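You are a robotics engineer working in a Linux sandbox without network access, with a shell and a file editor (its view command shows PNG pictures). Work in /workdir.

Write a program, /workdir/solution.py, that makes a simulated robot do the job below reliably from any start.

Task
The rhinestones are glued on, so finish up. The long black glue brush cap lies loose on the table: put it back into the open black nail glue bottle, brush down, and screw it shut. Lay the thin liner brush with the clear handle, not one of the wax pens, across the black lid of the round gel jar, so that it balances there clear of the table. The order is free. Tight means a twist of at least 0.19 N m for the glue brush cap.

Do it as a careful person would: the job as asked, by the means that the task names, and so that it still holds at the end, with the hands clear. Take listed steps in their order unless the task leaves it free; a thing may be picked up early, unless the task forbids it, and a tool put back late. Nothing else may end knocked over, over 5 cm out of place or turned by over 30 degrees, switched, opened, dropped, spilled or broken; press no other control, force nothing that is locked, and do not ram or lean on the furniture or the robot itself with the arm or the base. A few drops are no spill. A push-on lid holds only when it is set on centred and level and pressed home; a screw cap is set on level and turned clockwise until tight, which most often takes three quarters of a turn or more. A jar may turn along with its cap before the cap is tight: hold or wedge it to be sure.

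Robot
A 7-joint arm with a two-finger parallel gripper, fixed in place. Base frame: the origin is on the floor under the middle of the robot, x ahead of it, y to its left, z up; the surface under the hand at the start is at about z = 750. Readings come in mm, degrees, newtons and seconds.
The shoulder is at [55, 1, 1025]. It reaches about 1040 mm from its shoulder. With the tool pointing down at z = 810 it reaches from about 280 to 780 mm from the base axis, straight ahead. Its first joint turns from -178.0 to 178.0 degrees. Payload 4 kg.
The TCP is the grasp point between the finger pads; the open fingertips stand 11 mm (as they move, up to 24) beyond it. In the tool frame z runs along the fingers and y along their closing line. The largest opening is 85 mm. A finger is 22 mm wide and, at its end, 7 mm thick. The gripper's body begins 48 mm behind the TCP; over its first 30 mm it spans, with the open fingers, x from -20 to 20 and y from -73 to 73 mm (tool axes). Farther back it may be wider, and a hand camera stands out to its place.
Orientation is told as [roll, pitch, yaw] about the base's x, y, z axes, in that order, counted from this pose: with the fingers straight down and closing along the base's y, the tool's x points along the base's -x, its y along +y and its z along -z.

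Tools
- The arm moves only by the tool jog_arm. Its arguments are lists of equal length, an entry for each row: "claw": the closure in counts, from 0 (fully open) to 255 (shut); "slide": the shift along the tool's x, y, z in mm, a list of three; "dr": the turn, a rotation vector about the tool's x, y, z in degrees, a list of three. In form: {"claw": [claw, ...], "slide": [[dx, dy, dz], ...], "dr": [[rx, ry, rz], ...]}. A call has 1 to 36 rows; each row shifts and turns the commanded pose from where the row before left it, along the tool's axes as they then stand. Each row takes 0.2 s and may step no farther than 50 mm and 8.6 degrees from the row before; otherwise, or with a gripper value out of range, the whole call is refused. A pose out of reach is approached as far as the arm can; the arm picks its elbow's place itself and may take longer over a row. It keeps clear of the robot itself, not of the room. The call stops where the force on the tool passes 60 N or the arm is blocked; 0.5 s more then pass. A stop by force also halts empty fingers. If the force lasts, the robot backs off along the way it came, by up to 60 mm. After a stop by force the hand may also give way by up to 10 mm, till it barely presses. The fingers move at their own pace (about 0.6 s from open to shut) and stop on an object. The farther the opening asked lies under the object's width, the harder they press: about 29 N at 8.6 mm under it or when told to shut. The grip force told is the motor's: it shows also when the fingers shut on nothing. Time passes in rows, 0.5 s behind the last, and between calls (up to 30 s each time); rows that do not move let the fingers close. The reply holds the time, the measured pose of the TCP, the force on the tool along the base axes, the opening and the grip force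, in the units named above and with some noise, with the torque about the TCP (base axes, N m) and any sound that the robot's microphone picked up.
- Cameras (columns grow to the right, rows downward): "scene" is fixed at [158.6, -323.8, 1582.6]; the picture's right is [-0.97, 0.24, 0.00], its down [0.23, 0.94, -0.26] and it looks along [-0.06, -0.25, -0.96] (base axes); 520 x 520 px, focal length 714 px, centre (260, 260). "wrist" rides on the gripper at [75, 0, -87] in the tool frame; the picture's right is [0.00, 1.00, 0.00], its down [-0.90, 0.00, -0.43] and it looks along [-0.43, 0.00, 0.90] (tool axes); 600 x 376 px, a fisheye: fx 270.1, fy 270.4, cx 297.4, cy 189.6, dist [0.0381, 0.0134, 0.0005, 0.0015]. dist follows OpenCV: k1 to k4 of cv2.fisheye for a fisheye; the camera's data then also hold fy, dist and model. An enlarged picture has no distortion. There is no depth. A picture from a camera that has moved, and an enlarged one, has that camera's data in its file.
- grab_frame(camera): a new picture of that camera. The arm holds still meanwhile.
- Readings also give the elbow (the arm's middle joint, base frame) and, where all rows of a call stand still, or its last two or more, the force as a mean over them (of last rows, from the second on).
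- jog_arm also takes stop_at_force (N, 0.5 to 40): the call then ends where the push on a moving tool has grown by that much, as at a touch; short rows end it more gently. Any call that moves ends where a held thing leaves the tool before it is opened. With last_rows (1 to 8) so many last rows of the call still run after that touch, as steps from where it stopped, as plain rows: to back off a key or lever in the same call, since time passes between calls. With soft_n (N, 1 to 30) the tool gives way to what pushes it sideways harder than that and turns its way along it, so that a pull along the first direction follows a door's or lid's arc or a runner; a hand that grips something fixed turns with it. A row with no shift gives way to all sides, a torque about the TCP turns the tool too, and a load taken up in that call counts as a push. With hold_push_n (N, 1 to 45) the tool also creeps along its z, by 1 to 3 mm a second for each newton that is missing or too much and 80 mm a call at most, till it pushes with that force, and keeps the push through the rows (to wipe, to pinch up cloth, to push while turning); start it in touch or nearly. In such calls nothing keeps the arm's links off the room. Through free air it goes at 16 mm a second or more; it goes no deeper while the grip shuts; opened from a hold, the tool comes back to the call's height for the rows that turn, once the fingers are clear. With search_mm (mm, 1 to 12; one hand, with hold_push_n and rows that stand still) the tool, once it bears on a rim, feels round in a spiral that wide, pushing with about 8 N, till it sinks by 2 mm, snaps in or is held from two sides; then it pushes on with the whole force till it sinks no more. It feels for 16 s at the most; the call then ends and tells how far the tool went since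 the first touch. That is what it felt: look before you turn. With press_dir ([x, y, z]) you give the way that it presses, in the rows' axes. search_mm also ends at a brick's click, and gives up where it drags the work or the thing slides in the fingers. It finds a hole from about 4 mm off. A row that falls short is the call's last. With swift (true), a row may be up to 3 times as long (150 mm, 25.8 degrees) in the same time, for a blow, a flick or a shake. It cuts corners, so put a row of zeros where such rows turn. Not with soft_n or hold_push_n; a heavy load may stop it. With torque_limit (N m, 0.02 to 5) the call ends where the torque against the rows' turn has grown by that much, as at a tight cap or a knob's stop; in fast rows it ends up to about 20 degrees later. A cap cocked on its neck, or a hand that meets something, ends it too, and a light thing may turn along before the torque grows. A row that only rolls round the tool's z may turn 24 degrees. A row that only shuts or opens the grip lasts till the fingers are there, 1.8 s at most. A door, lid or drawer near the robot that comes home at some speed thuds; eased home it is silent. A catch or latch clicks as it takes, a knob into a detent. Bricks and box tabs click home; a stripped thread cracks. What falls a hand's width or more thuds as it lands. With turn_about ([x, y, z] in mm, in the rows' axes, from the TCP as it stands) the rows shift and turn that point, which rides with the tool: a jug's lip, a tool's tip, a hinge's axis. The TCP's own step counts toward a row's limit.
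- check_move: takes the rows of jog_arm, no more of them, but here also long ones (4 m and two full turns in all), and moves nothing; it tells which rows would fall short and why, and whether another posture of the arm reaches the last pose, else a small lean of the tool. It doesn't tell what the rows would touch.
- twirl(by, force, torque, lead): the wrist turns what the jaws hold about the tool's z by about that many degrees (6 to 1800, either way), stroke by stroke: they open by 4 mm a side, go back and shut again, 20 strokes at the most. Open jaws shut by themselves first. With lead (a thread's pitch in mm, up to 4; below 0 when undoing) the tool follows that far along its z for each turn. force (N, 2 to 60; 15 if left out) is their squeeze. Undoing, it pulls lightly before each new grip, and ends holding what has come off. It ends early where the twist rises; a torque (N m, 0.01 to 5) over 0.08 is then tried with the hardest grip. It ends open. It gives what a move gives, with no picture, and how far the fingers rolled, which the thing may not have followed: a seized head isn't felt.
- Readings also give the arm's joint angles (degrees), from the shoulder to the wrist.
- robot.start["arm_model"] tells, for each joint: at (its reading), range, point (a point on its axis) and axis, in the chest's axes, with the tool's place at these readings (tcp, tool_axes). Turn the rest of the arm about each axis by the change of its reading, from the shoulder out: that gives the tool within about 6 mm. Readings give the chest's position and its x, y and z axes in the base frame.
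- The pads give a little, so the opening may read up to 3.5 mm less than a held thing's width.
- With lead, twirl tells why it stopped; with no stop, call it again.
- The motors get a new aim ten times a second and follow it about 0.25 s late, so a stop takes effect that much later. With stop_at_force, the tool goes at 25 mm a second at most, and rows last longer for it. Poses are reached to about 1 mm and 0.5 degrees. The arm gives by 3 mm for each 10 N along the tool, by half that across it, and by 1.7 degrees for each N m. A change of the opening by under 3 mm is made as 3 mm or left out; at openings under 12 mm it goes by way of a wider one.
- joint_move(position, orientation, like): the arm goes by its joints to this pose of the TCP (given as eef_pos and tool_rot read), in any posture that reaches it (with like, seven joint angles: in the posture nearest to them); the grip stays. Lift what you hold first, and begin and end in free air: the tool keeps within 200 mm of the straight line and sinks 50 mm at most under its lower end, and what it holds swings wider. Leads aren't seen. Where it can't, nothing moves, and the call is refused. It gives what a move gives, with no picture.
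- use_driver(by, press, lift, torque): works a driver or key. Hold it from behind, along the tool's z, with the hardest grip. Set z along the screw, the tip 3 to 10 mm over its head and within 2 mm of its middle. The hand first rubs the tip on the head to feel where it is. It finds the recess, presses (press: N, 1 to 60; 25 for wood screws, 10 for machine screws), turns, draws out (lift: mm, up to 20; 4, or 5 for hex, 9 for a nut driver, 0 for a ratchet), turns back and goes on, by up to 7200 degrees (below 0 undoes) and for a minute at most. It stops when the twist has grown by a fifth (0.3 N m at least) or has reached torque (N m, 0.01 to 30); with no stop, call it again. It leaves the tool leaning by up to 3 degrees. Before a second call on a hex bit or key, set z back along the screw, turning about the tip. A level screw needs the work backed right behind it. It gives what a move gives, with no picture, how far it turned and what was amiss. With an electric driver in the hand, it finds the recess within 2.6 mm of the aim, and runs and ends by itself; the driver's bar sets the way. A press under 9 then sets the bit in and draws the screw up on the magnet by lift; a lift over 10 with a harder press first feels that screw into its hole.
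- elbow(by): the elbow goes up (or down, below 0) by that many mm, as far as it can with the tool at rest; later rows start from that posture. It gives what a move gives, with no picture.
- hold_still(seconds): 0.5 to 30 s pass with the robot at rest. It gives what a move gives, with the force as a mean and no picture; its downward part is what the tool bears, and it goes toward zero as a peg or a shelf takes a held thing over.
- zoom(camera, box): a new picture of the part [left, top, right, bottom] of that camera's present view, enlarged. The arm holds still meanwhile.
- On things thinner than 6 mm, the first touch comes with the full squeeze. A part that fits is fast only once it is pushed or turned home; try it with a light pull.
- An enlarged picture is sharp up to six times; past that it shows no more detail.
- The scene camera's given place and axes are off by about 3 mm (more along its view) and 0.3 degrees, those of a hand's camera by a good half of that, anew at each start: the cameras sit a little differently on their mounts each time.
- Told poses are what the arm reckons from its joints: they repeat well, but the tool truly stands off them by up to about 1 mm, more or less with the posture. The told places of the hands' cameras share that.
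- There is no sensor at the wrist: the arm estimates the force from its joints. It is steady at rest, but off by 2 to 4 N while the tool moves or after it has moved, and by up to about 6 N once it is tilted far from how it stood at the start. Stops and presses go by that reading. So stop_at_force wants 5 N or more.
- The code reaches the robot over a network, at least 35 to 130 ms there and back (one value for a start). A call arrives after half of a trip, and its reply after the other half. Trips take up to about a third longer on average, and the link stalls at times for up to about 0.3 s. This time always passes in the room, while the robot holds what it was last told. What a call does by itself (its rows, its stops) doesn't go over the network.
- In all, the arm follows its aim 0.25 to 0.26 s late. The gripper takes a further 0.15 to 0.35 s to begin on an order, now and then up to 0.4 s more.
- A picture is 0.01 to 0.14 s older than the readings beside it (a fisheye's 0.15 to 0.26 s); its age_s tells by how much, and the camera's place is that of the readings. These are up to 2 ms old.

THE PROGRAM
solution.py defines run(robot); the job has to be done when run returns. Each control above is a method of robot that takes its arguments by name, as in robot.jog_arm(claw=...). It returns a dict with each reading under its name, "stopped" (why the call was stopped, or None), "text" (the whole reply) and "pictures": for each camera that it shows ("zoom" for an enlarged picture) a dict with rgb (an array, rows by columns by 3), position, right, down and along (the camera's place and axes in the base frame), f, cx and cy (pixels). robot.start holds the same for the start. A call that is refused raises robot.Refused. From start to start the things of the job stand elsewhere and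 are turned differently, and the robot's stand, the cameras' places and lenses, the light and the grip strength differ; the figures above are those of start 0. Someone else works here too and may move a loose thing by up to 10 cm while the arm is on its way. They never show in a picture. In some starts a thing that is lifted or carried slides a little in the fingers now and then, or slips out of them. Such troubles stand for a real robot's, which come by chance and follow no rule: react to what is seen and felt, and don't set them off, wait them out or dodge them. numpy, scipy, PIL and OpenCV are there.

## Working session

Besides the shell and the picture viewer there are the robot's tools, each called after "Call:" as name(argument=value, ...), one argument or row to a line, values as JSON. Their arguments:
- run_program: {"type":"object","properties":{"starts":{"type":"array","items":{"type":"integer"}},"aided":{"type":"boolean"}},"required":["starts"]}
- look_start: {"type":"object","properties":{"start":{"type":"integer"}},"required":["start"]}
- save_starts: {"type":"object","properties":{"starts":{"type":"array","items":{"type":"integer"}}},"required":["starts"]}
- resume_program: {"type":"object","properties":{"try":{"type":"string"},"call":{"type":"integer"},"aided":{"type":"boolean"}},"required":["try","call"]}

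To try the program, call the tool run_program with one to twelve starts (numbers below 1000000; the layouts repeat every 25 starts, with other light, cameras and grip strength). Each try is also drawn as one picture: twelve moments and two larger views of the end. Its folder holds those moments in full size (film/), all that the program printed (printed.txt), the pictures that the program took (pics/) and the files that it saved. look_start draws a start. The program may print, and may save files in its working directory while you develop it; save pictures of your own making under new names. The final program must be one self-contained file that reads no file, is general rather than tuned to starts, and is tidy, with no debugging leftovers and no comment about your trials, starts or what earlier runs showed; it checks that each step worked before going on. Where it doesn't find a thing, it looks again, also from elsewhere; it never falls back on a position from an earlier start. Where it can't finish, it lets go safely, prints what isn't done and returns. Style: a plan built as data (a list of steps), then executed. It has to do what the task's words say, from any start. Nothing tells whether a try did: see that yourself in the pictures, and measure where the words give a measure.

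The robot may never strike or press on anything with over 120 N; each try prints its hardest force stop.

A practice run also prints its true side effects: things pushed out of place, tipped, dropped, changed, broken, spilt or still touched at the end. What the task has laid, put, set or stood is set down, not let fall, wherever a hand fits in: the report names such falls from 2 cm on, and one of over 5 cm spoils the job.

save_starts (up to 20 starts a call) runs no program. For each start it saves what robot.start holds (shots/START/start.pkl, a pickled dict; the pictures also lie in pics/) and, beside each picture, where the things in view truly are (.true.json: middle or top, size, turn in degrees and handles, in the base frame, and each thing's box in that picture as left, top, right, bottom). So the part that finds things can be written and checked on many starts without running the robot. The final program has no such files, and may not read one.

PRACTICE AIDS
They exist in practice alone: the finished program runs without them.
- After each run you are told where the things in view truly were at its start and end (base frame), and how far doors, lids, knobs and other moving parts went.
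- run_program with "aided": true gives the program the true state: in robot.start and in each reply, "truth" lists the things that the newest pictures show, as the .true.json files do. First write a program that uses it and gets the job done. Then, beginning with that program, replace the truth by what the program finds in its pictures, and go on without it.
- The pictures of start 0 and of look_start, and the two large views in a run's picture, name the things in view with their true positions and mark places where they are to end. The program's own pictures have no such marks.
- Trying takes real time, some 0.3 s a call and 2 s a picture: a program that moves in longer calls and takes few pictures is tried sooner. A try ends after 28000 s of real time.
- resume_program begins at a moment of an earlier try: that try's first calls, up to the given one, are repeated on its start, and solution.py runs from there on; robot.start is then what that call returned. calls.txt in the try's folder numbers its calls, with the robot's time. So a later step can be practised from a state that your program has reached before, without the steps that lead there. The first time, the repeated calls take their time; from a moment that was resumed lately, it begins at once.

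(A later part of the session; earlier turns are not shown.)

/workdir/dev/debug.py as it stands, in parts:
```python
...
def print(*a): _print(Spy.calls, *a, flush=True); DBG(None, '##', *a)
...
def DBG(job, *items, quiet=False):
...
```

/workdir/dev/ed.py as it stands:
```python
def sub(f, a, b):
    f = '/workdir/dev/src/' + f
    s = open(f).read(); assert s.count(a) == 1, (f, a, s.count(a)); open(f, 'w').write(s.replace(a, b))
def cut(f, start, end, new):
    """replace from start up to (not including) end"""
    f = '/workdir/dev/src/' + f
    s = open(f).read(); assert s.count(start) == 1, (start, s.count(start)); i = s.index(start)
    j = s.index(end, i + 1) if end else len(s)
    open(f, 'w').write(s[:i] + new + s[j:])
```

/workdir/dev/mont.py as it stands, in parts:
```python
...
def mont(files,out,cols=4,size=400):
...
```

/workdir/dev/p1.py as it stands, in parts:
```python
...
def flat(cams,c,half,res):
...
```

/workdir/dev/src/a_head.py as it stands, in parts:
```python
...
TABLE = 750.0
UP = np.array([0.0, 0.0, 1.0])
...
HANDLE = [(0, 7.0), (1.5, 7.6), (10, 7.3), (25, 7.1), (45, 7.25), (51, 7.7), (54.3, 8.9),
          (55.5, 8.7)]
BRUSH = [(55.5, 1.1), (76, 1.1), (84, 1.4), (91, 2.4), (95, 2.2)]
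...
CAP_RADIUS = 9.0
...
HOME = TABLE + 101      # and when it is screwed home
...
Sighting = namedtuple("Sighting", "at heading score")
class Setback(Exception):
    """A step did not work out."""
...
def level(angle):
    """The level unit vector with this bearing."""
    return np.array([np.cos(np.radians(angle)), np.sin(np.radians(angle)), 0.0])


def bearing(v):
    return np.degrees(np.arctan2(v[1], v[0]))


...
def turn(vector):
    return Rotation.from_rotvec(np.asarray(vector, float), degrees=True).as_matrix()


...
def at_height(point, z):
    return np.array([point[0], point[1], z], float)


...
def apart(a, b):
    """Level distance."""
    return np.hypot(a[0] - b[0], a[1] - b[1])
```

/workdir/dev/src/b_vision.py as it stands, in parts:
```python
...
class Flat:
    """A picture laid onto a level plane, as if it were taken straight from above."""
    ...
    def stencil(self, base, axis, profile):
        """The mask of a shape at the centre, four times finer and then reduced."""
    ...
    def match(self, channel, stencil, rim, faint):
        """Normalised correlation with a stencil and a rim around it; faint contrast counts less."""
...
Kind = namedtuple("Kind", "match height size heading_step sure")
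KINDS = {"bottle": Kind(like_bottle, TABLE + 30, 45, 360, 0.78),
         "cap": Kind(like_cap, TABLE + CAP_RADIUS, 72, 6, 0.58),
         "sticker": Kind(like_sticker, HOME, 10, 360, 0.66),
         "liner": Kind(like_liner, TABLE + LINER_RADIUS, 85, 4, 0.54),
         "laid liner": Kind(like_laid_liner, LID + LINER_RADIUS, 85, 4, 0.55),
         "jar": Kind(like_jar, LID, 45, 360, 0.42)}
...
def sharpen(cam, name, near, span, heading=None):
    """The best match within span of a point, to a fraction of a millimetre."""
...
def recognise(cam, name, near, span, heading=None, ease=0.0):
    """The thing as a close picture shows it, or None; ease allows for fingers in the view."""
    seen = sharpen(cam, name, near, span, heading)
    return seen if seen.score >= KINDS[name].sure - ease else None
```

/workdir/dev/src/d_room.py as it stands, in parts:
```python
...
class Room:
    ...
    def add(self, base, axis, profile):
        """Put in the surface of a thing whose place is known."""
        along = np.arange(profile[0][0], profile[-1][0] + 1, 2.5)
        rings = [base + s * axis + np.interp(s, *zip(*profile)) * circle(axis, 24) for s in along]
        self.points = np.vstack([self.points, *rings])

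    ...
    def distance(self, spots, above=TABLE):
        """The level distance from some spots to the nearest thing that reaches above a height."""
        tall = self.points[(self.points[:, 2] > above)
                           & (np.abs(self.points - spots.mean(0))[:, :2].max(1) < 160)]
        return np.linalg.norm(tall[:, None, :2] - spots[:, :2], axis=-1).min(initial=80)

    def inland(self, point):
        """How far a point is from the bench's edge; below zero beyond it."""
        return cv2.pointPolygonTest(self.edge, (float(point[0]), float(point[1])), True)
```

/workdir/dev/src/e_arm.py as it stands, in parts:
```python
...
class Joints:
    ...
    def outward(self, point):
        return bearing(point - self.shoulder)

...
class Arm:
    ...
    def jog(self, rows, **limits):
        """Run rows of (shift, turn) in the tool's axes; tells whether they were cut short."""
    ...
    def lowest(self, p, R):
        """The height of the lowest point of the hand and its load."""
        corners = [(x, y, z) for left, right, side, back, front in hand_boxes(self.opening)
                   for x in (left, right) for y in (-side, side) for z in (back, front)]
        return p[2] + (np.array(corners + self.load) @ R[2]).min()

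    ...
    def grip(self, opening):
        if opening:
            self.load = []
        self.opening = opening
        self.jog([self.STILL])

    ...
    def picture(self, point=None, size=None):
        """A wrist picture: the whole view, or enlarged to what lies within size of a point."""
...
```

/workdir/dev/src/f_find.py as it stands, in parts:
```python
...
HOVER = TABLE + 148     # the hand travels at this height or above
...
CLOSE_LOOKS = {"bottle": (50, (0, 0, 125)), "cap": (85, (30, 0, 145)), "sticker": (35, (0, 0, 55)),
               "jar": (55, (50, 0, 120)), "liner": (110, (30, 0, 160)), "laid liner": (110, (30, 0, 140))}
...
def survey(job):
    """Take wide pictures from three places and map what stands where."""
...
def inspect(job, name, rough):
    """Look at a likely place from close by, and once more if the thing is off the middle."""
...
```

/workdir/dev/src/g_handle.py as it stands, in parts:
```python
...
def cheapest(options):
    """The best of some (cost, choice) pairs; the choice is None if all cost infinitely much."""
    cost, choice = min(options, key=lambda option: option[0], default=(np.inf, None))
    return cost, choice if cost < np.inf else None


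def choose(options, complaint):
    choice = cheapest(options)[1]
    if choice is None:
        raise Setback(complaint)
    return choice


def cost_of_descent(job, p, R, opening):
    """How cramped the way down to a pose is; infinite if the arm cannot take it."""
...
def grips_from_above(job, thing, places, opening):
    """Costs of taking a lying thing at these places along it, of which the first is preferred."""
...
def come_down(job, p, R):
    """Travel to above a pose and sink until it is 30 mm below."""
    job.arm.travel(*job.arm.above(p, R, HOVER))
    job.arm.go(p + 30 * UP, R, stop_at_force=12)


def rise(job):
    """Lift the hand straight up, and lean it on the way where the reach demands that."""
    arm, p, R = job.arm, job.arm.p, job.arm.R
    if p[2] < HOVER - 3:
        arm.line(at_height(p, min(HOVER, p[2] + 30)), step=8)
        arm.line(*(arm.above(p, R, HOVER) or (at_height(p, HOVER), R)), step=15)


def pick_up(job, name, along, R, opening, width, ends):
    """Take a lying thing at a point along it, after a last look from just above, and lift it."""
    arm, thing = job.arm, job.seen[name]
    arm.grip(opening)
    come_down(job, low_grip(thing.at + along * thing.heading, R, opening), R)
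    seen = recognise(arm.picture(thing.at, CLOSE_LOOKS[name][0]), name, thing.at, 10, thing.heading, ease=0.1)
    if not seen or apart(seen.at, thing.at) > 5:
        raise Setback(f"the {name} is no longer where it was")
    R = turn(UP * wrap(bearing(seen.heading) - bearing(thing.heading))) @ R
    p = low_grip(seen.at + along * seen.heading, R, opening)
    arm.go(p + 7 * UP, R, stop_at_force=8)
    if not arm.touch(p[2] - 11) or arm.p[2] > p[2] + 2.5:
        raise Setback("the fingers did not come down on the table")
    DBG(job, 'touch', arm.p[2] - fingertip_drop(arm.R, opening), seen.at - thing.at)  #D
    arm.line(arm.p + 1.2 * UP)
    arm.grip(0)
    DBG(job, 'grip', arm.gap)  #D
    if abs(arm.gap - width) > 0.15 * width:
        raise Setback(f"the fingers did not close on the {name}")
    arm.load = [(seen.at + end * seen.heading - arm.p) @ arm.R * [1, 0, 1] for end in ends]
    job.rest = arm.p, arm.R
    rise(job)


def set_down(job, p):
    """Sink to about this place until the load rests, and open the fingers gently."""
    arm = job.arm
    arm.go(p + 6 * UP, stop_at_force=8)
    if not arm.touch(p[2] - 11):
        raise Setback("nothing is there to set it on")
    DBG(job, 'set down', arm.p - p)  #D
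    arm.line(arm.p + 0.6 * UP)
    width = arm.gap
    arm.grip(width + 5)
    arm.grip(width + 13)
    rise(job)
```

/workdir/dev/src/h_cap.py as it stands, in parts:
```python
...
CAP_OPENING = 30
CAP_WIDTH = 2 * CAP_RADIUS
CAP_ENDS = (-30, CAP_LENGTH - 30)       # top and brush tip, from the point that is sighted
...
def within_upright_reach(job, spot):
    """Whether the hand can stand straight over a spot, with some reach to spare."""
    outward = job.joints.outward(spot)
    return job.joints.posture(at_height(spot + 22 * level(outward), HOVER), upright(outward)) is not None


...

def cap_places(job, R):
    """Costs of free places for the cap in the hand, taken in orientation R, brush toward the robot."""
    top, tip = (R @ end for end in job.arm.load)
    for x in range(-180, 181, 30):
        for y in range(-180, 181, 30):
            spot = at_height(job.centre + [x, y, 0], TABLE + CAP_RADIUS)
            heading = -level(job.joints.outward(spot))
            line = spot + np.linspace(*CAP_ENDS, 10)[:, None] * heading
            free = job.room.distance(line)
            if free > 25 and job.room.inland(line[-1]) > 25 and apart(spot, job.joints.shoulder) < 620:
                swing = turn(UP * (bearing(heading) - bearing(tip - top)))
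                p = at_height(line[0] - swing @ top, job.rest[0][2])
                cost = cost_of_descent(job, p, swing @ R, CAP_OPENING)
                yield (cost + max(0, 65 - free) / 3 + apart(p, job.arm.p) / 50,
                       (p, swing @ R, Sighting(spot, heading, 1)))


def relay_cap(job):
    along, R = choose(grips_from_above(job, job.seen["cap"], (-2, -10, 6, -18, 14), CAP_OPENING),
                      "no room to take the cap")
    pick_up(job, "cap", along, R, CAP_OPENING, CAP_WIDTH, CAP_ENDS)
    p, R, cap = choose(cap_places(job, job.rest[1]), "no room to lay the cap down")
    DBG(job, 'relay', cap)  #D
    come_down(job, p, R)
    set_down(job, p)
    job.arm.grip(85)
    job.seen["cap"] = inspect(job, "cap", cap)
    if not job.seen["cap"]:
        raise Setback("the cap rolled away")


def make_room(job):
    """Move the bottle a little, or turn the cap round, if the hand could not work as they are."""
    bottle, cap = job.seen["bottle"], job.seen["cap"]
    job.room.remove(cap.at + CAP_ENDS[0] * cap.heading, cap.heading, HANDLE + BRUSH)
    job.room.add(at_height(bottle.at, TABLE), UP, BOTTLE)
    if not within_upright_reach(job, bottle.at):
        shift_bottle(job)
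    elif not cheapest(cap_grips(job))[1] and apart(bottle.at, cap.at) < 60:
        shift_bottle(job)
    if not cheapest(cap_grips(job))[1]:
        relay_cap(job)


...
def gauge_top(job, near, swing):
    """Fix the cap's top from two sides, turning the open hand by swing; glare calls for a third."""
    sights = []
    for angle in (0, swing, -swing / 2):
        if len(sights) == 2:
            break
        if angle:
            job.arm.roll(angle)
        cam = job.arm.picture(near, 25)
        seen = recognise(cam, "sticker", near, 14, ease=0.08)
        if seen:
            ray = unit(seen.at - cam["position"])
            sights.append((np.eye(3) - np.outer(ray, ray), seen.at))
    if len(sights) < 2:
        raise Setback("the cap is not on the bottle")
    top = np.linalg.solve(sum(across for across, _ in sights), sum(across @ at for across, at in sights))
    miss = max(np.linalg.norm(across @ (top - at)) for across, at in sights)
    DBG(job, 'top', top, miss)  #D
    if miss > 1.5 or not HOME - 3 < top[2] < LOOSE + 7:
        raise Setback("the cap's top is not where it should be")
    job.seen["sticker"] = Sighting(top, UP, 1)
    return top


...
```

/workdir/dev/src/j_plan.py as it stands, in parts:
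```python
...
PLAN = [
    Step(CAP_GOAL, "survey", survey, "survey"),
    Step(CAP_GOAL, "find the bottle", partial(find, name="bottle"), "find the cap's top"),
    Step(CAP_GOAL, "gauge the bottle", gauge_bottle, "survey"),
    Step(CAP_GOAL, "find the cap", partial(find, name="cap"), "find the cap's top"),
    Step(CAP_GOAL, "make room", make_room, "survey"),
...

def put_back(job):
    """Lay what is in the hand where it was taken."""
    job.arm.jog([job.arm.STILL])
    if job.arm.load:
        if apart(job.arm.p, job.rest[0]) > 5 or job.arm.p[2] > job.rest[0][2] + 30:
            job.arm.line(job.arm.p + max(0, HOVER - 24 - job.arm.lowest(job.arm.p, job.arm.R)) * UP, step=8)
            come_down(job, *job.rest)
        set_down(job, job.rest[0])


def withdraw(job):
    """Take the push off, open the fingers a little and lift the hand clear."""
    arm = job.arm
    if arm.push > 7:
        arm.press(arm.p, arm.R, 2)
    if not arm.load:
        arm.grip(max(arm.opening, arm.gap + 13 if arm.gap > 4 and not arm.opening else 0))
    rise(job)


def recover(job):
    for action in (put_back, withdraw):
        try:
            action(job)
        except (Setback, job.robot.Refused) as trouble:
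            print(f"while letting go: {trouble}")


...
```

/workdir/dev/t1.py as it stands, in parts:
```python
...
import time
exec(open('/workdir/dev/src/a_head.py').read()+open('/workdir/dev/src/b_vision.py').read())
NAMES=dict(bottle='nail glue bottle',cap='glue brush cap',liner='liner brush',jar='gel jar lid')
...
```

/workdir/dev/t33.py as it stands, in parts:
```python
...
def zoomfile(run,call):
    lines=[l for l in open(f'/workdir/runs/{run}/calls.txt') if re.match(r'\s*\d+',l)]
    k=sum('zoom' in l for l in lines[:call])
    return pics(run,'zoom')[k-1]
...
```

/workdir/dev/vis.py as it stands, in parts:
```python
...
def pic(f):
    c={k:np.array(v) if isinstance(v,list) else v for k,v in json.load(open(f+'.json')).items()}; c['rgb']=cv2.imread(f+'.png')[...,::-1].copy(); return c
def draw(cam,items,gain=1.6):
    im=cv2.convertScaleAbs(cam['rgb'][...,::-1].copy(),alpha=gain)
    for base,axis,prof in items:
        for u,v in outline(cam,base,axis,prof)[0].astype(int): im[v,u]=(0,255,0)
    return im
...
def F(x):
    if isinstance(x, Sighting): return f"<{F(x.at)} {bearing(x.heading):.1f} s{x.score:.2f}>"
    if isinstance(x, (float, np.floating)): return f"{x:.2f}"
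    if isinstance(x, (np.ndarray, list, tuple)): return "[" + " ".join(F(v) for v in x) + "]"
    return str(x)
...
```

View /workdir/dev/m.png

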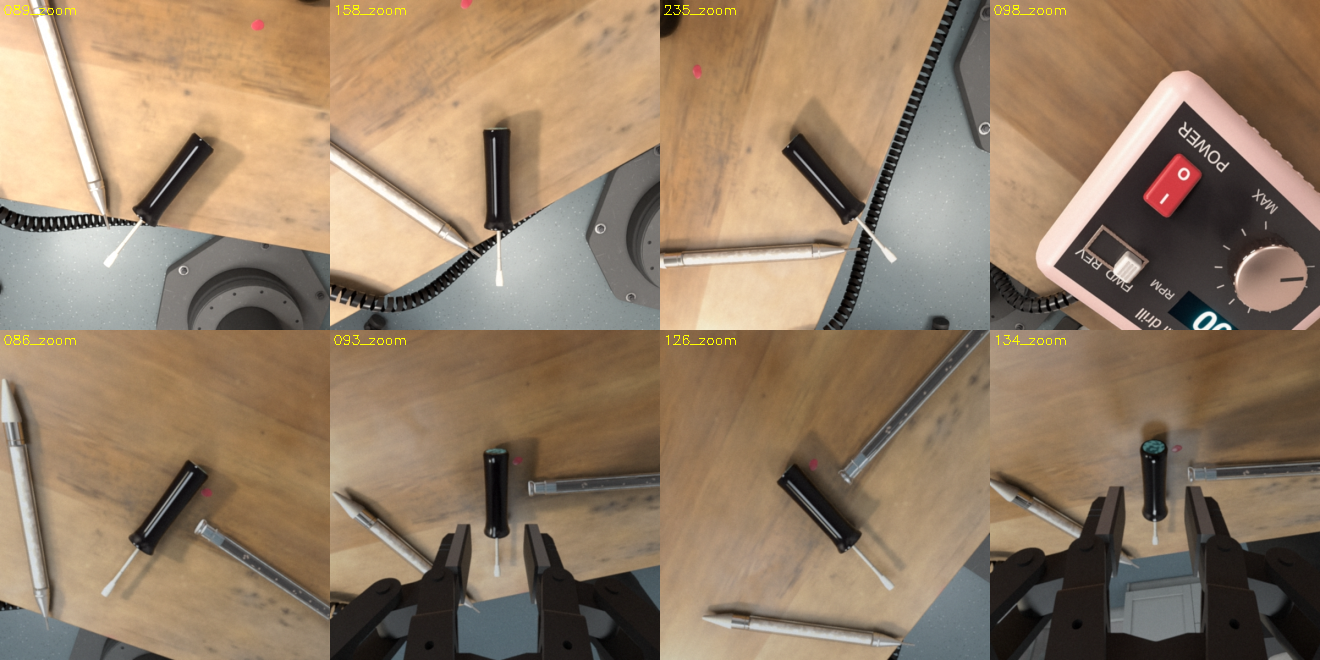

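```bash
cd /workdir/dev; cat > t35.py <<'EOF'
from t33 import *
def variant(ws):
    def f(flat, heading):
        top = flat.centre - 30 * heading
        handle = flat.match(flat.black, flat.stencil(top, heading, HANDLE), 4, 0.1)
        st=flat.stencil(top, heading, BRUSH)
        brush = np.max([flat.match(flat.light - w * flat.yellow, st, 2.5, 0.1) for w in ws],0)
        return np.sqrt(np.maximum(handle, 0) * np.maximum(brush, 0))
    return f
V={'2':variant([2]),'1':variant([1]),'2,0':variant([2,0]),'1.5,0':variant([1.5,0])}
for d in sorted(glob.glob('/workdir/runs/037_start*')+glob.glob('/workdir/runs/034_start6[0-3]')+glob.glob('/workdir/runs/034_start7*')):
    run=d.split('/')[-1]
    for l in open(d+'/log.txt'):
        m=re.match(r'\s*(\d+)   recognise cap (\[NO )?<\[([^\]]*)\] (\S+) s',l)
        if m:
            c=pic(zoomfile(run,int(m[1]))); at=np.array([float(x) for x in m[3].split()]); o=[]
            for k in V:
                KINDS['cap']=KINDS['cap']._replace(match=V[k])
                o.append(sharpen(c,'cap',at,10,level(float(m[4]))).score)
            print(run[4:],m[1],m[2] or '',F(o))
EOF
python3 t35.py
```

```text
start60 27  [0.76 0.72 0.76 0.74]
start60 34  [0.69 0.63 0.69 0.67]
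start61 25  [0.76 0.71 0.76 0.74]
start61 31  [0.69 0.63 0.69 0.66]
start62 25  [0.76 0.72 0.76 0.74]
start62 32  [0.68 0.63 0.68 0.65]
start63 27  [0.76 0.71 0.76 0.74]
start63 33  [0.68 0.62 0.68 0.65]
start70 25  [0.74 0.70 0.74 0.72]
start70 31  [0.69 0.64 0.69 0.67]
start72 34  [0.75 0.71 0.75 0.73]
start72 41  [0.69 0.63 0.69 0.66]
start73 27  [0.77 0.73 0.77 0.75]
start73 33  [0.66 0.61 0.66 0.63]
start74 31  [0.76 0.70 0.76 0.73]
start74 37  [0.69 0.63 0.69 0.66]
start75 25  [0.75 0.71 0.75 0.73]
start75 31  [0.68 0.62 0.68 0.65]
start75 71 [NO  [0.56 0.56 0.56 0.56]
start75 74 [NO  [0.43 0.44 0.45 0.45]
start75 78 [NO  [0.55 0.55 0.55 0.55]
start75 132 [NO  [0.52 0.53 0.54 0.54]
start75 136 [NO  [0.41 0.41 0.42 0.42]
start75 139 [NO  [0.41 0.41 0.41 0.41]
start75 143 [NO  [0.51 0.55 0.55 0.55]
start75 147 [NO  [0.45 0.44 0.45 0.45]
start75 202  [0.61 0.62 0.63 0.63]
start75 208  [0.67 0.69 0.70 0.70]
start76 31  [0.77 0.72 0.77 0.75]
start76 37  [0.68 0.62 0.68 0.65]
start76 79  [0.82 0.77 0.82 0.80]
start76 85  [0.67 0.65 0.67 0.66]
start77 25  [0.75 0.71 0.75 0.73]
start77 32  [0.69 0.63 0.69 0.66]
start77 69  [0.77 0.71 0.77 0.75]
start77 75  [0.64 0.59 0.64 0.61]
start77 103  [0.72 0.66 0.72 0.69]
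start77 110  [0.71 0.64 0.71 0.68]
start78 25  [0.76 0.72 0.76 0.74]
start78 31  [0.64 0.59 0.64 0.61]
start78 66  [0.81 0.76 0.81 0.79]
start78 72  [0.58 0.50 0.58 0.54]
start79 26  [0.75 0.71 0.75 0.73]
start79 32  [0.69 0.64 0.69 0.67]
start79 68  [0.84 0.79 0.84 0.82]
start79 73  [0.69 0.63 0.69 0.66]
start80 28  [0.77 0.72 0.77 0.75]
start80 34  [0.65 0.59 0.65 0.61]
start80 73  [0.87 0.83 0.87 0.85]
start80 79  [0.66 0.60 0.66 0.63]
```

```bash
cd /workdir/dev; cat > t35.py <<'EOF'
from t33 import *
ims=[]
for run in ['037_start75','037_start78','037_start77']:
    for l in open('/workdir/runs/'+run+'/log.txt'):
        m=re.match(r'\s*(\d+)   recognise cap (\[NO )?<\[([^\]]*)\] (\S+) s',l)
        if m:
            c=pic(zoomfile(run,int(m[1]))); at=np.array([float(x) for x in m[3].split()])
            s=sharpen(c,'cap',at,10,level(float(m[4])))
            flat=Flat(c,s.at,76,0.4); top=flat.centre-30*s.heading; k=flat.middle
            h=flat.match(flat.black, flat.stencil(top, s.heading, HANDLE), 4, 0.1)[k,k]
            h2=flat.match(-flat.light, flat.stencil(top, s.heading, HANDLE), 4, 0.1)[k,k]
            b=[flat.match(flat.light-w*flat.yellow, flat.stencil(top, s.heading, BRUSH), 2.5, 0.1)[k,k] for w in (2,0)]
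            print(run[4:],m[1],m[2] or '',F(h),F(h2),F(b))
            if run[-2:]=='75' and m[1] in('71','132','78','143'): ims+=[cv2.cvtColor((flat.black*255).astype(np.uint8),cv2.COLOR_GRAY2BGR),draw(c,[(top,s.heading,HANDLE),(top,s.heading,BRUSH)],1.2)]
mont(ims,'m.png',4,330)
EOF
python3 t35.py
```

```text
start75 25  0.81 0.64 [0.70 0.45]
start75 31  0.77 0.68 [0.60 0.40]
start75 71 [NO  0.89 0.78 [0.35 0.35]
start75 74 [NO  0.38 0.29 [0.49 0.52]
start75 78 [NO  0.62 0.67 [0.52 0.53]
start75 132 [NO  0.85 0.74 [0.32 0.34]
start75 136 [NO  0.62 0.32 [0.27 0.29]
start75 139 [NO  0.43 0.33 [0.39 0.39]
start75 143 [NO  0.56 0.67 [0.51 0.52]
start75 147 [NO  0.52 0.46 [0.39 0.34]
start75 202  0.89 0.79 [0.42 0.45]
start75 208  0.88 0.82 [0.51 0.55]
start78 25  0.79 0.64 [0.73 0.49]
start78 31  0.79 0.61 [0.53 0.29]
start78 66  0.86 0.78 [0.77 0.49]
start78 72  0.70 0.63 [0.48 0.24]
start77 25  0.78 0.64 [0.72 0.48]
start77 32  0.74 0.68 [0.65 0.42]
start77 69  0.83 0.65 [0.72 0.42]
start77 75  0.75 0.64 [0.54 0.36]
start77 103  0.75 0.64 [0.69 0.40]
start77 110  0.87 0.80 [0.58 0.37]
```

View /workdir/dev/m.png

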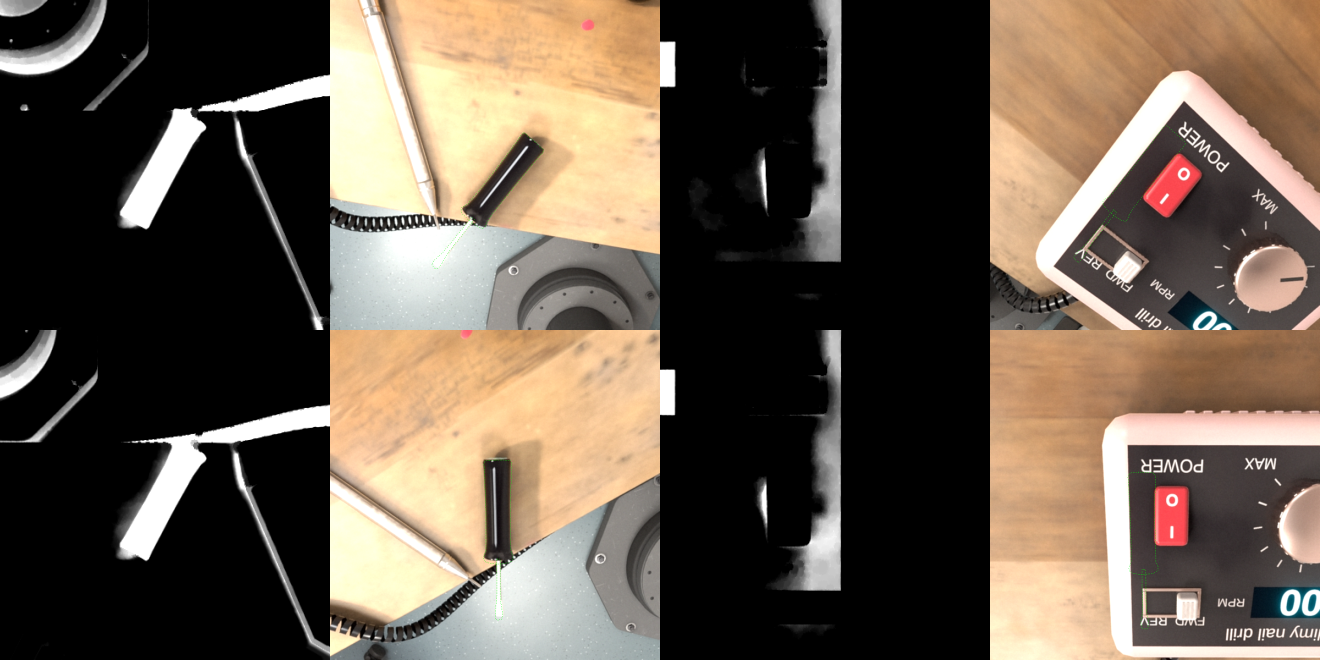

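```bash
cd /workdir/dev; python3 - <<'EOF'
from ed import *
sub('b_vision.py', 'return np.sqrt(np.maximum(handle, 0) * np.maximum(brush, 0))', 'return np.maximum(handle, 0) * np.cbrt(np.maximum(brush, 0))')
sub('b_vision.py', 'TABLE + CAP_RADIUS, 72, 6, 0.58)', 'TABLE + CAP_RADIUS, 72, 6, 0.55)')
sub('b_vision.py', 'Kind(like_sticker, HOME, 10, 360, 0.66)', 'Kind(like_sticker, HOME, 10, 360, 0.7)')
sub('h_cap.py', 'near, 14, ease=0.08)', 'near, 14, ease=0.12)')
sub('g_handle.py', '''    seen = recognise(arm.picture(thing.at, CLOSE_LOOKS[name][0]), name, thing.at, 10, thing.heading, ease=0.1)
    if not seen or apart(seen.at, thing.at) > 5:
        raise Setback(f"the {name} is no longer where it was")
''', '''    cam = arm.picture(thing.at, CLOSE_LOOKS[name][0])
    seen = recognise(cam, name, thing.at, 12, thing.heading, ease=0.12)
    if not seen or apart(seen.at, thing.at) > 8:
        raise Setback(f"the {name} is no longer where it was")
    seen = seen._replace(at=seen.at + (thing.at - seen.at) @ seen.heading * seen.heading)
''')
sub('g_handle.py', '''    arm.grip(width + 13)
    rise(job)
''', '''    arm.grip(width + 13)
    rise(job)


def resting_places(job):
    """Costs of the poses that lay the brush in the hand on a free place, tip toward the robot."""
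    (rest, taken), (end, tip) = job.rest, job.arm.load
    for x in range(-180, 181, 30):
        for y in range(-180, 181, 30):
            p = at_height(job.centre + [x, y, 0], rest[2])
            R = turn(UP * (job.joints.outward(p) + 180 - bearing(taken @ (tip - end)))) @ taken
            line = p + np.linspace(R @ end, R @ tip, 12)
            free = job.room.distance(line)
            if free > 22 and job.room.inland(line[-1]) > 20 and apart(p, job.joints.shoulder) < 630:
                yield cost_of_descent(job, p, R, 32) + max(0, 65 - free) / 3 + apart(p, rest) / 50, (p, R)


def lay_aside(job):
    """Lay the brush in the hand on a free place; returns where its ends lie."""
    p, R = choose(resting_places(job), "no room to lay it down")
    DBG(job, 'aside', p, cheapest(resting_places(job))[0])  #D
    ends = [p + R @ end for end in job.arm.load]
    come_down(job, p, R)
    set_down(job, p)
    return ends
''')
cut('h_cap.py', 'def cap_places(job, R):', 'def make_room(job):', '''def relay_cap(job):
    along, R = choose(grips_from_above(job, job.seen["cap"], (-2, -10, 6, -18, 14), CAP_OPENING),
                      "no room to take the cap")
    pick_up(job, "cap", along, R, CAP_OPENING, CAP_WIDTH, CAP_ENDS)
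    top, tip = lay_aside(job)
    job.arm.grip(85)
    heading = level(bearing(tip - top))
    cap = inspect(job, "cap", Sighting(at_height(top, KINDS["cap"].height) - CAP_ENDS[0] * heading, heading, 1))
    if not cap:
        raise Setback("the cap rolled away")
    job.seen["cap"] = cap


''')
sub('f_find.py', '''    job.arm.grip(85)
    job.views = []
''', '''    if not job.arm.load:
        job.arm.grip(85)
    job.views = []
''')
cut('j_plan.py', 'def put_back(job):', 'def withdraw(job):', '''def put_down(job):
    """Empty the hand: on the spot if it is low over the table, else on a place seen to be free."""
    arm = job.arm
    arm.jog([arm.STILL])
    if arm.load and arm.p[2] < job.rest[0][2] + 30:
        set_down(job, at_height(arm.p, job.rest[0][2]))
    elif arm.load:
        arm.line(arm.p + max(0, HOVER - 24 - arm.lowest(arm.p, arm.R)) * UP, step=8)
        survey(job)
        lay_aside(job)


''')
sub('j_plan.py', 'for action in (put_back, withdraw):', 'for action in (put_down, put_down, withdraw):')
EOF
cat > x41.py <<'EOF'

# ---- experiment: believe the bottle / jar / cap / liner to be elsewhere once, as if it had been moved
_done = set()
def _shifted(action, name):
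    def act(job):
        if name not in _done:
            _done.add(name)
            rng = np.random.default_rng(int(abs(job.robot.start['eef_pos'][0]) * 10) + len(name))
            for _ in range(200):
                d = rng.uniform(12, 100) * level(rng.uniform(0, 360))
                at = job.seen[name].at + d
                if name == 'bottle' and not within_upright_reach(job, at): continue
                if job.room.inland(at) > 30 and (np.linalg.norm(d) < 30 or job.room.distance(at[None], TABLE + 20) > 30): break
            print('SHIFT', name, np.round(d))
            job.seen[name] = job.seen[name]._replace(at=at)
        action(job)
    return act
for _i, _s in enumerate(PLAN):
    _k = {'aim the cap': 'bottle', 'lay the liner': 'jar', 'find the cap\'s top': 'sticker'}.get(_s.name)
    if _k: PLAN[_i] = _s._replace(action=_shifted(_s.action, _k))
EOF
./build.sh x41.py
```

```text
1441 ../solution.py
```

Call:
run_program(
  starts=[81,82,83,84],
  aided=true,
)

```text
start 81: the program ran to its end; ended at 686 s after 390 calls; force stops 0; side effects: none; picture: runs/038_start81/film.png
truly, at the start (base frame, mm): nail glue bottle middle [300.0, -462.0, 778.0], turned 135.0 degrees; liner brush middle [407.0, -294.0, 755.0], turned -163.0 degrees; gel jar lid middle [432.0, -410.0, 789.0], turned 45.0 degrees; direction slider middle [151.0, -490.0, 825.0], slid to 0.0 (shut 0.0, open 14.0); drill power switch middle [185.0, -513.0, 822.0], turned to -13.0 degrees (shut -13.0, open 13.0); speed dial middle [142.0, -554.0, 826.0], turned to 0.0 degrees (shut 0.0, open 270.0); nail drill control box middle [145.0, -527.0, 785.0], turned 45.0 degrees; primer brush cap middle [324.0, -360.0, 787.0], turned 53.0 degrees; blue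 wax pen middle [310.0, -373.0, 756.0], turned 142.0 degrees; primer bottle middle [324.0, -360.0, 774.0], turned 53.0 degrees; cotton swab middle [288.0, -329.0, 752.0], turned 147.0 degrees; builder gel jar middle [432.0, -410.0, 770.0], turned 45.0 degrees; nail drill control box cord middle [-61.0, -717.0, 761.0]
truly, at the end (base frame, mm): nail glue bottle middle [302.0, -464.0, 778.0], turned -167.0 degrees; liner brush middle [429.0, -413.0, 800.0], turned -142.0 degrees; gel jar lid middle [432.0, -410.0, 789.0], turned 45.0 degrees; glue brush cap middle [302.0, -464.0, 803.0], turned 121.0 degrees; builder gel jar middle [432.0, -410.0, 770.0], turned 45.0 degrees; primer brush cap middle [324.0, -360.0, 787.0], turned 53.0 degrees; primer bottle middle [324.0, -360.0, 774.0], turned 53.0 degrees; blue wax pen middle [310.0, -373.0, 756.0], turned 142.0 degrees; quilted arm rest middle [606.0, -443.0, 772.0]; cotton swab middle [288.0, -329.0, 752.0], turned 147.0 degrees; drill power switch middle [185.0, -513.0, 822.0], turned to -13.0 degrees (shut -13.0, open 13.0); direction slider middle [151.0, -490.0, 825.0], slid to 0.0 (shut 0.0, open 14.0); speed dial middle [142.0, -554.0, 826.0], turned to 0.0 degrees (shut 0.0, open 270.0); nail drill control box middle [145.0, -527.0, 785.0], turned 45.0 degrees; gel curing lamp middle [350.0, -746.0, 800.0], turned 45.0 degrees; coiled cord middle [294.0, -208.0, 678.0]
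truly, parts that move: direction slider slides from 0 (shut) to 14 (open) mm: 0 at the start, 0 to 0 on the way, 0 at the end; drill power switch turns from -13 (shut) to 13 (open) degrees: -13 at the start, -13 to -13 on the way, -13 at the end; speed dial turns from 0 (shut) to 270 (open) degrees: 0 at the start, 0 to 0 on the way, 0 at the end; sixty second button slides from 0 (shut) to 2 (open) mm: -0 at the start, -0 to -0 on the way, -0 at the end; sanding band turns from 0 (shut) to 360 (open) degrees: -0 at the start, -0 to -0 on the way, -0 at the end
37 SHIFT bottle [-26. -11.   0.]
45 aim the cap: the bottle is no longer there
137 SHIFT sticker [ 0. 19.  0.]
150 find the cap's top: the cap is not on the bottle
201 find the cap: no cap in sight
319 SHIFT jar [15. 16.  0.]
319 lay the liner: no room over the jar
390 Done.
390 cpu 102 calls 390

start 82: the program ran to its end; ended at 704 s after 387 calls; force stops 0; side effects: none; picture: runs/038_start82/film.png
truly, at the start (base frame, mm): nail glue bottle middle [193.0, -632.0, 778.0], turned -92.0 degrees; liner brush middle [146.0, -597.0, 755.0], turned 95.0 degrees; gel jar lid middle [66.0, -646.0, 789.0], turned 0.0 degrees; direction slider middle [-190.0, -503.0, 825.0], slid to 0.0 (shut 0.0, open 14.0); drill power switch middle [-182.0, -543.0, 822.0], turned to -13.0 degrees (shut -13.0, open 13.0); primer brush cap middle [25.0, -533.0, 787.0], turned 8.0 degrees; speed dial middle [-241.0, -542.0, 826.0], turned to 0.0 degrees (shut 0.0, open 270.0); cotton swab middle [21.0, -486.0, 752.0], turned 102.0 degrees; nail drill control box middle [-220.0, -525.0, 785.0], turned 0.0 degrees; primer bottle middle [25.0, -533.0, 774.0], turned 8.0 degrees; blue wax pen middle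 [6.0, -533.0, 756.0], turned 97.0 degrees; coiled cord middle [111.0, -405.0, 678.0]; builder gel jar middle [66.0, -646.0, 770.0], turned 0.0 degrees
truly, at the end (base frame, mm): nail glue bottle middle [194.0, -634.0, 778.0], turned -30.0 degrees; liner brush middle [61.0, -644.0, 800.0], turned 168.0 degrees; gel jar lid middle [66.0, -646.0, 789.0], turned 0.0 degrees; builder gel jar middle [66.0, -646.0, 770.0], turned 0.0 degrees; primer brush cap middle [25.0, -533.0, 787.0], turned 8.0 degrees; glue brush cap middle [194.0, -634.0, 803.0], turned 75.0 degrees; primer bottle middle [25.0, -533.0, 774.0], turned 8.0 degrees; blue wax pen middle [6.0, -533.0, 756.0], turned 97.0 degrees; quilted arm rest middle [166.0, -792.0, 772.0]; cotton swab middle [21.0, -486.0, 752.0], turned 102.0 degrees; drill power switch middle [-182.0, -543.0, 822.0], turned to -13.0 degrees (shut -13.0, open 13.0); direction slider middle [-190.0, -503.0, 825.0], slid to 0.0 (shut 0.0, open 14.0); nail drill control box middle [-220.0, -525.0, 785.0], turned 0.0 degrees; gel curing lamp middle [-230.0, -825.0, 800.0], turned 0.0 degrees; pearl wax pen middle [299.0, -480.0, 755.0], turned -67.0 degrees; coiled cord middle [111.0, -405.0, 678.0]
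truly, parts that move: direction slider slides from 0 (shut) to 14 (open) mm: 0 at the start, 0 to 0 on the way, 0 at the end; drill power switch turns from -13 (shut) to 13 (open) degrees: -13 at the start, -13 to -13 on the way, -13 at the end; speed dial turns from 0 (shut) to 270 (open) degrees: 0 at the start, 0 to 0 on the way, 0 at the end; ninety second button slides from 0 (shut) to 2 (open) mm: -0 at the start, -0 to -0 on the way, -0 at the end; dust collector switch turns from -13 (shut) to 13 (open) degrees: -13 at the start, -13 to -13 on the way, -13 at the end; sanding band turns from 0 (shut) to 360 (open) degrees: -0 at the start, -0 to -0 on the way, -0 at the end
36 SHIFT bottle [ 14. -24.   0.]
48 aim the cap: the bottle is no longer there
137 SHIFT sticker [ 46. -49.   0.]
137 find the cap's top: out of reach
188 find the cap: no cap in sight
313 SHIFT jar [ 5. 22.  0.]
317 lay the liner: the jar is no longer there
387 Done.
387 cpu 95 calls 387

start 83: the program ran to its end; ended at 995 s after 560 calls; force stops 0; side effects: liner brush was dropped, not set down; picture: runs/038_start83/film.png
truly, at the start (base frame, mm): nail glue bottle middle [345.0, -650.0, 778.0], turned -93.0 degrees; liner brush middle [131.0, -574.0, 755.0], turned -67.0 degrees; gel jar lid middle [116.0, -646.0, 789.0], turned 0.0 degrees; nail drill handpiece middle [547.0, -465.0, 766.0], turned 0.0 degrees; handpiece cradle middle [550.0, -465.0, 761.0], turned 0.0 degrees; sanding band middle [631.0, -465.0, 766.0], turned to -0.0 degrees (shut 0.0, open 360.0); pearl wax pen middle [349.0, -480.0, 755.0], turned -67.0 degrees; cherry brush cap middle [685.0, -565.0, 789.0], turned -14.0 degrees; cherry polish bottle middle [685.0, -565.0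, 774.0], turned -14.0 degrees
truly, at the end (base frame, mm): nail glue bottle middle [366.0, -609.0, 778.0], turned -36.0 degrees; liner brush middle [58.0, -443.0, 755.0], turned 97.0 degrees; gel jar lid middle [116.0, -646.0, 789.0], turned 0.0 degrees; primer brush cap middle [75.0, -533.0, 787.0], turned 8.0 degrees; primer bottle middle [75.0, -533.0, 774.0], turned 8.0 degrees; cotton swab middle [86.0, -485.0, 752.0], turned 81.0 degrees; blue wax pen middle [56.0, -533.0, 756.0], turned 97.0 degrees; builder gel jar middle [116.0, -646.0, 770.0], turned 0.0 degrees; drill power switch middle [-132.0, -543.0, 822.0], turned to -13.0 degrees (shut -13.0, open 13.0); direction slider middle [-140.0, -503.0, 825.0], slid to 0.0 (shut 0.0, open 14.0); coiled cord middle [161.0, -405.0, 678.0]; nail drill control box middle [-170.0, -525.0, 785.0], turned 0.0 degrees; speed dial middle [-191.0, -542.0, 826.0], turned to 0.0 degrees (shut 0.0, open 270.0); pearl wax pen middle [349.0, -480.0, 755.0], turned -67.0 degrees; glue brush cap middle [366.0, -609.0, 803.0], turned 85.0 degrees; quilted arm rest middle [216.0, -792.0, 772.0]
truly, parts that move: sanding band turns from 0 (shut) to 360 (open) degrees: -0 at the start, -0 to -0 on the way, -0 at the end; drill power switch turns from -13 (shut) to 13 (open) degrees: -13 at the start, -13 to -13 on the way, -13 at the end; direction slider slides from 0 (shut) to 14 (open) mm: 0 at the start, 0 to 0 on the way, 0 at the end; speed dial turns from 0 (shut) to 270 (open) degrees: 0 at the start, 0 to 0 on the way, 0 at the end; dust collector switch turns from -13 (shut) to 13 (open) degrees: -13 at the start, -13 to -13 on the way, -13 at the end; ninety second button slides from 0 (shut) to 2 (open) mm: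 -0 at the start, -0 to -0 on the way, -0 at the end
65 SHIFT bottle [-54. -14.   0.]
77 aim the cap: the bottle is no longer there
192 SHIFT sticker [53. 63.  0.]
206 find the cap's top: the cap is not on the bottle
232 gauge the bottle: the bottle is no longer there
256 find the bottle: no bottle in sight
383 SHIFT jar [-13.  19.   0.]
387 lay the liner: the jar is no longer there
399 while letting go: no room to lay it down
411 while letting go: no room to lay it down
437 find the liner: no liner in sight
450 while letting go: no room to lay it down
462 while letting go: no room to lay it down
466 check the liner: the liner does not lie on the lid
491 find the liner: no liner in sight
499 check the liner: the liner does not lie on the lid
524 find the liner: no liner in sight
532 check the liner: the liner does not lie on the lid
557 find the liner: no liner in sight
560 Not done: the liner brush laid across the jar's lid
560 cpu 223 calls 560

start 84: the program ran to its end; ended at 710 s after 390 calls; force stops 0; side effects: none; picture: runs/038_start84/film.png
truly, at the start (base frame, mm): nail glue bottle middle [414.0, -344.0, 778.0], turned 55.0 degrees; liner brush middle [383.0, -542.0, 755.0], turned 32.0 degrees; gel jar lid middle [467.0, -446.0, 789.0], turned 45.0 degrees; nail drill handpiece middle [645.0, -13.0, 766.0], turned 45.0 degrees; pearl wax pen middle [516.0, -163.0, 755.0], turned -22.0 degrees; handpiece cradle middle [647.0, -11.0, 761.0], turned 45.0 degrees; glue brush cap middle [529.0, -274.0, 759.0], turned 45.0 degrees; cherry brush cap middle [813.0, 14.0, 789.0], turned 31.0 degrees
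truly, at the end (base frame, mm): nail glue bottle middle [413.0, -347.0, 778.0], turned 115.0 degrees; liner brush middle [472.0, -443.0, 800.0], turned 41.0 degrees; gel jar lid middle [468.0, -446.0, 789.0], turned 45.0 degrees; glue brush cap middle [413.0, -347.0, 803.0], turned 64.0 degrees; builder gel jar middle [468.0, -446.0, 770.0], turned 45.0 degrees; primer brush cap middle [359.0, -395.0, 787.0], turned 53.0 degrees; primer bottle middle [359.0, -395.0, 774.0], turned 53.0 degrees; blue wax pen middle [345.0, -408.0, 756.0], turned 142.0 degrees; quilted arm rest middle [642.0, -478.0, 772.0]; cotton swab middle [323.0, -364.0, 752.0], turned 147.0 degrees; drill power switch middle [220.0, -548.0, 822.0], turned to -13.0 degrees (shut -13.0, open 13.0); direction slider middle [186.0, -525.0, 825.0], slid to 0.0 (shut 0.0, open 14.0); speed dial middle [177.0, -589.0, 826.0], turned to 0.0 degrees (shut 0.0, open 270.0); nail drill control box middle [180.0, -562.0, 785.0], turned 45.0 degrees; gel curing lamp middle [385.0, -781.0, 800.0], turned 45.0 degrees; pearl wax pen middle [516.0, -163.0, 755.0], turned -22.0 degrees
truly, parts that move: direction slider slides from 0 (shut) to 14 (open) mm: 0 at the start, 0 to 0 on the way, 0 at the end; drill power switch turns from -13 (shut) to 13 (open) degrees: -13 at the start, -13 to -13 on the way, -13 at the end; speed dial turns from 0 (shut) to 270 (open) degrees: 0 at the start, 0 to 0 on the way, 0 at the end; sanding band turns from 0 (shut) to 360 (open) degrees: -0 at the start, -0 to -0 on the way, -0 at the end
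41 SHIFT bottle [22.  7.  0.]
53 aim the cap: the bottle is no longer there
149 SHIFT sticker [48.  2.  0.]
162 find the cap's top: the cap is not on the bottle
205 find the cap: no cap in sight
321 SHIFT jar [-22. -12.   0.]
321 lay the liner: no room over the jar
390 Done.
390 cpu 95 calls 390
```

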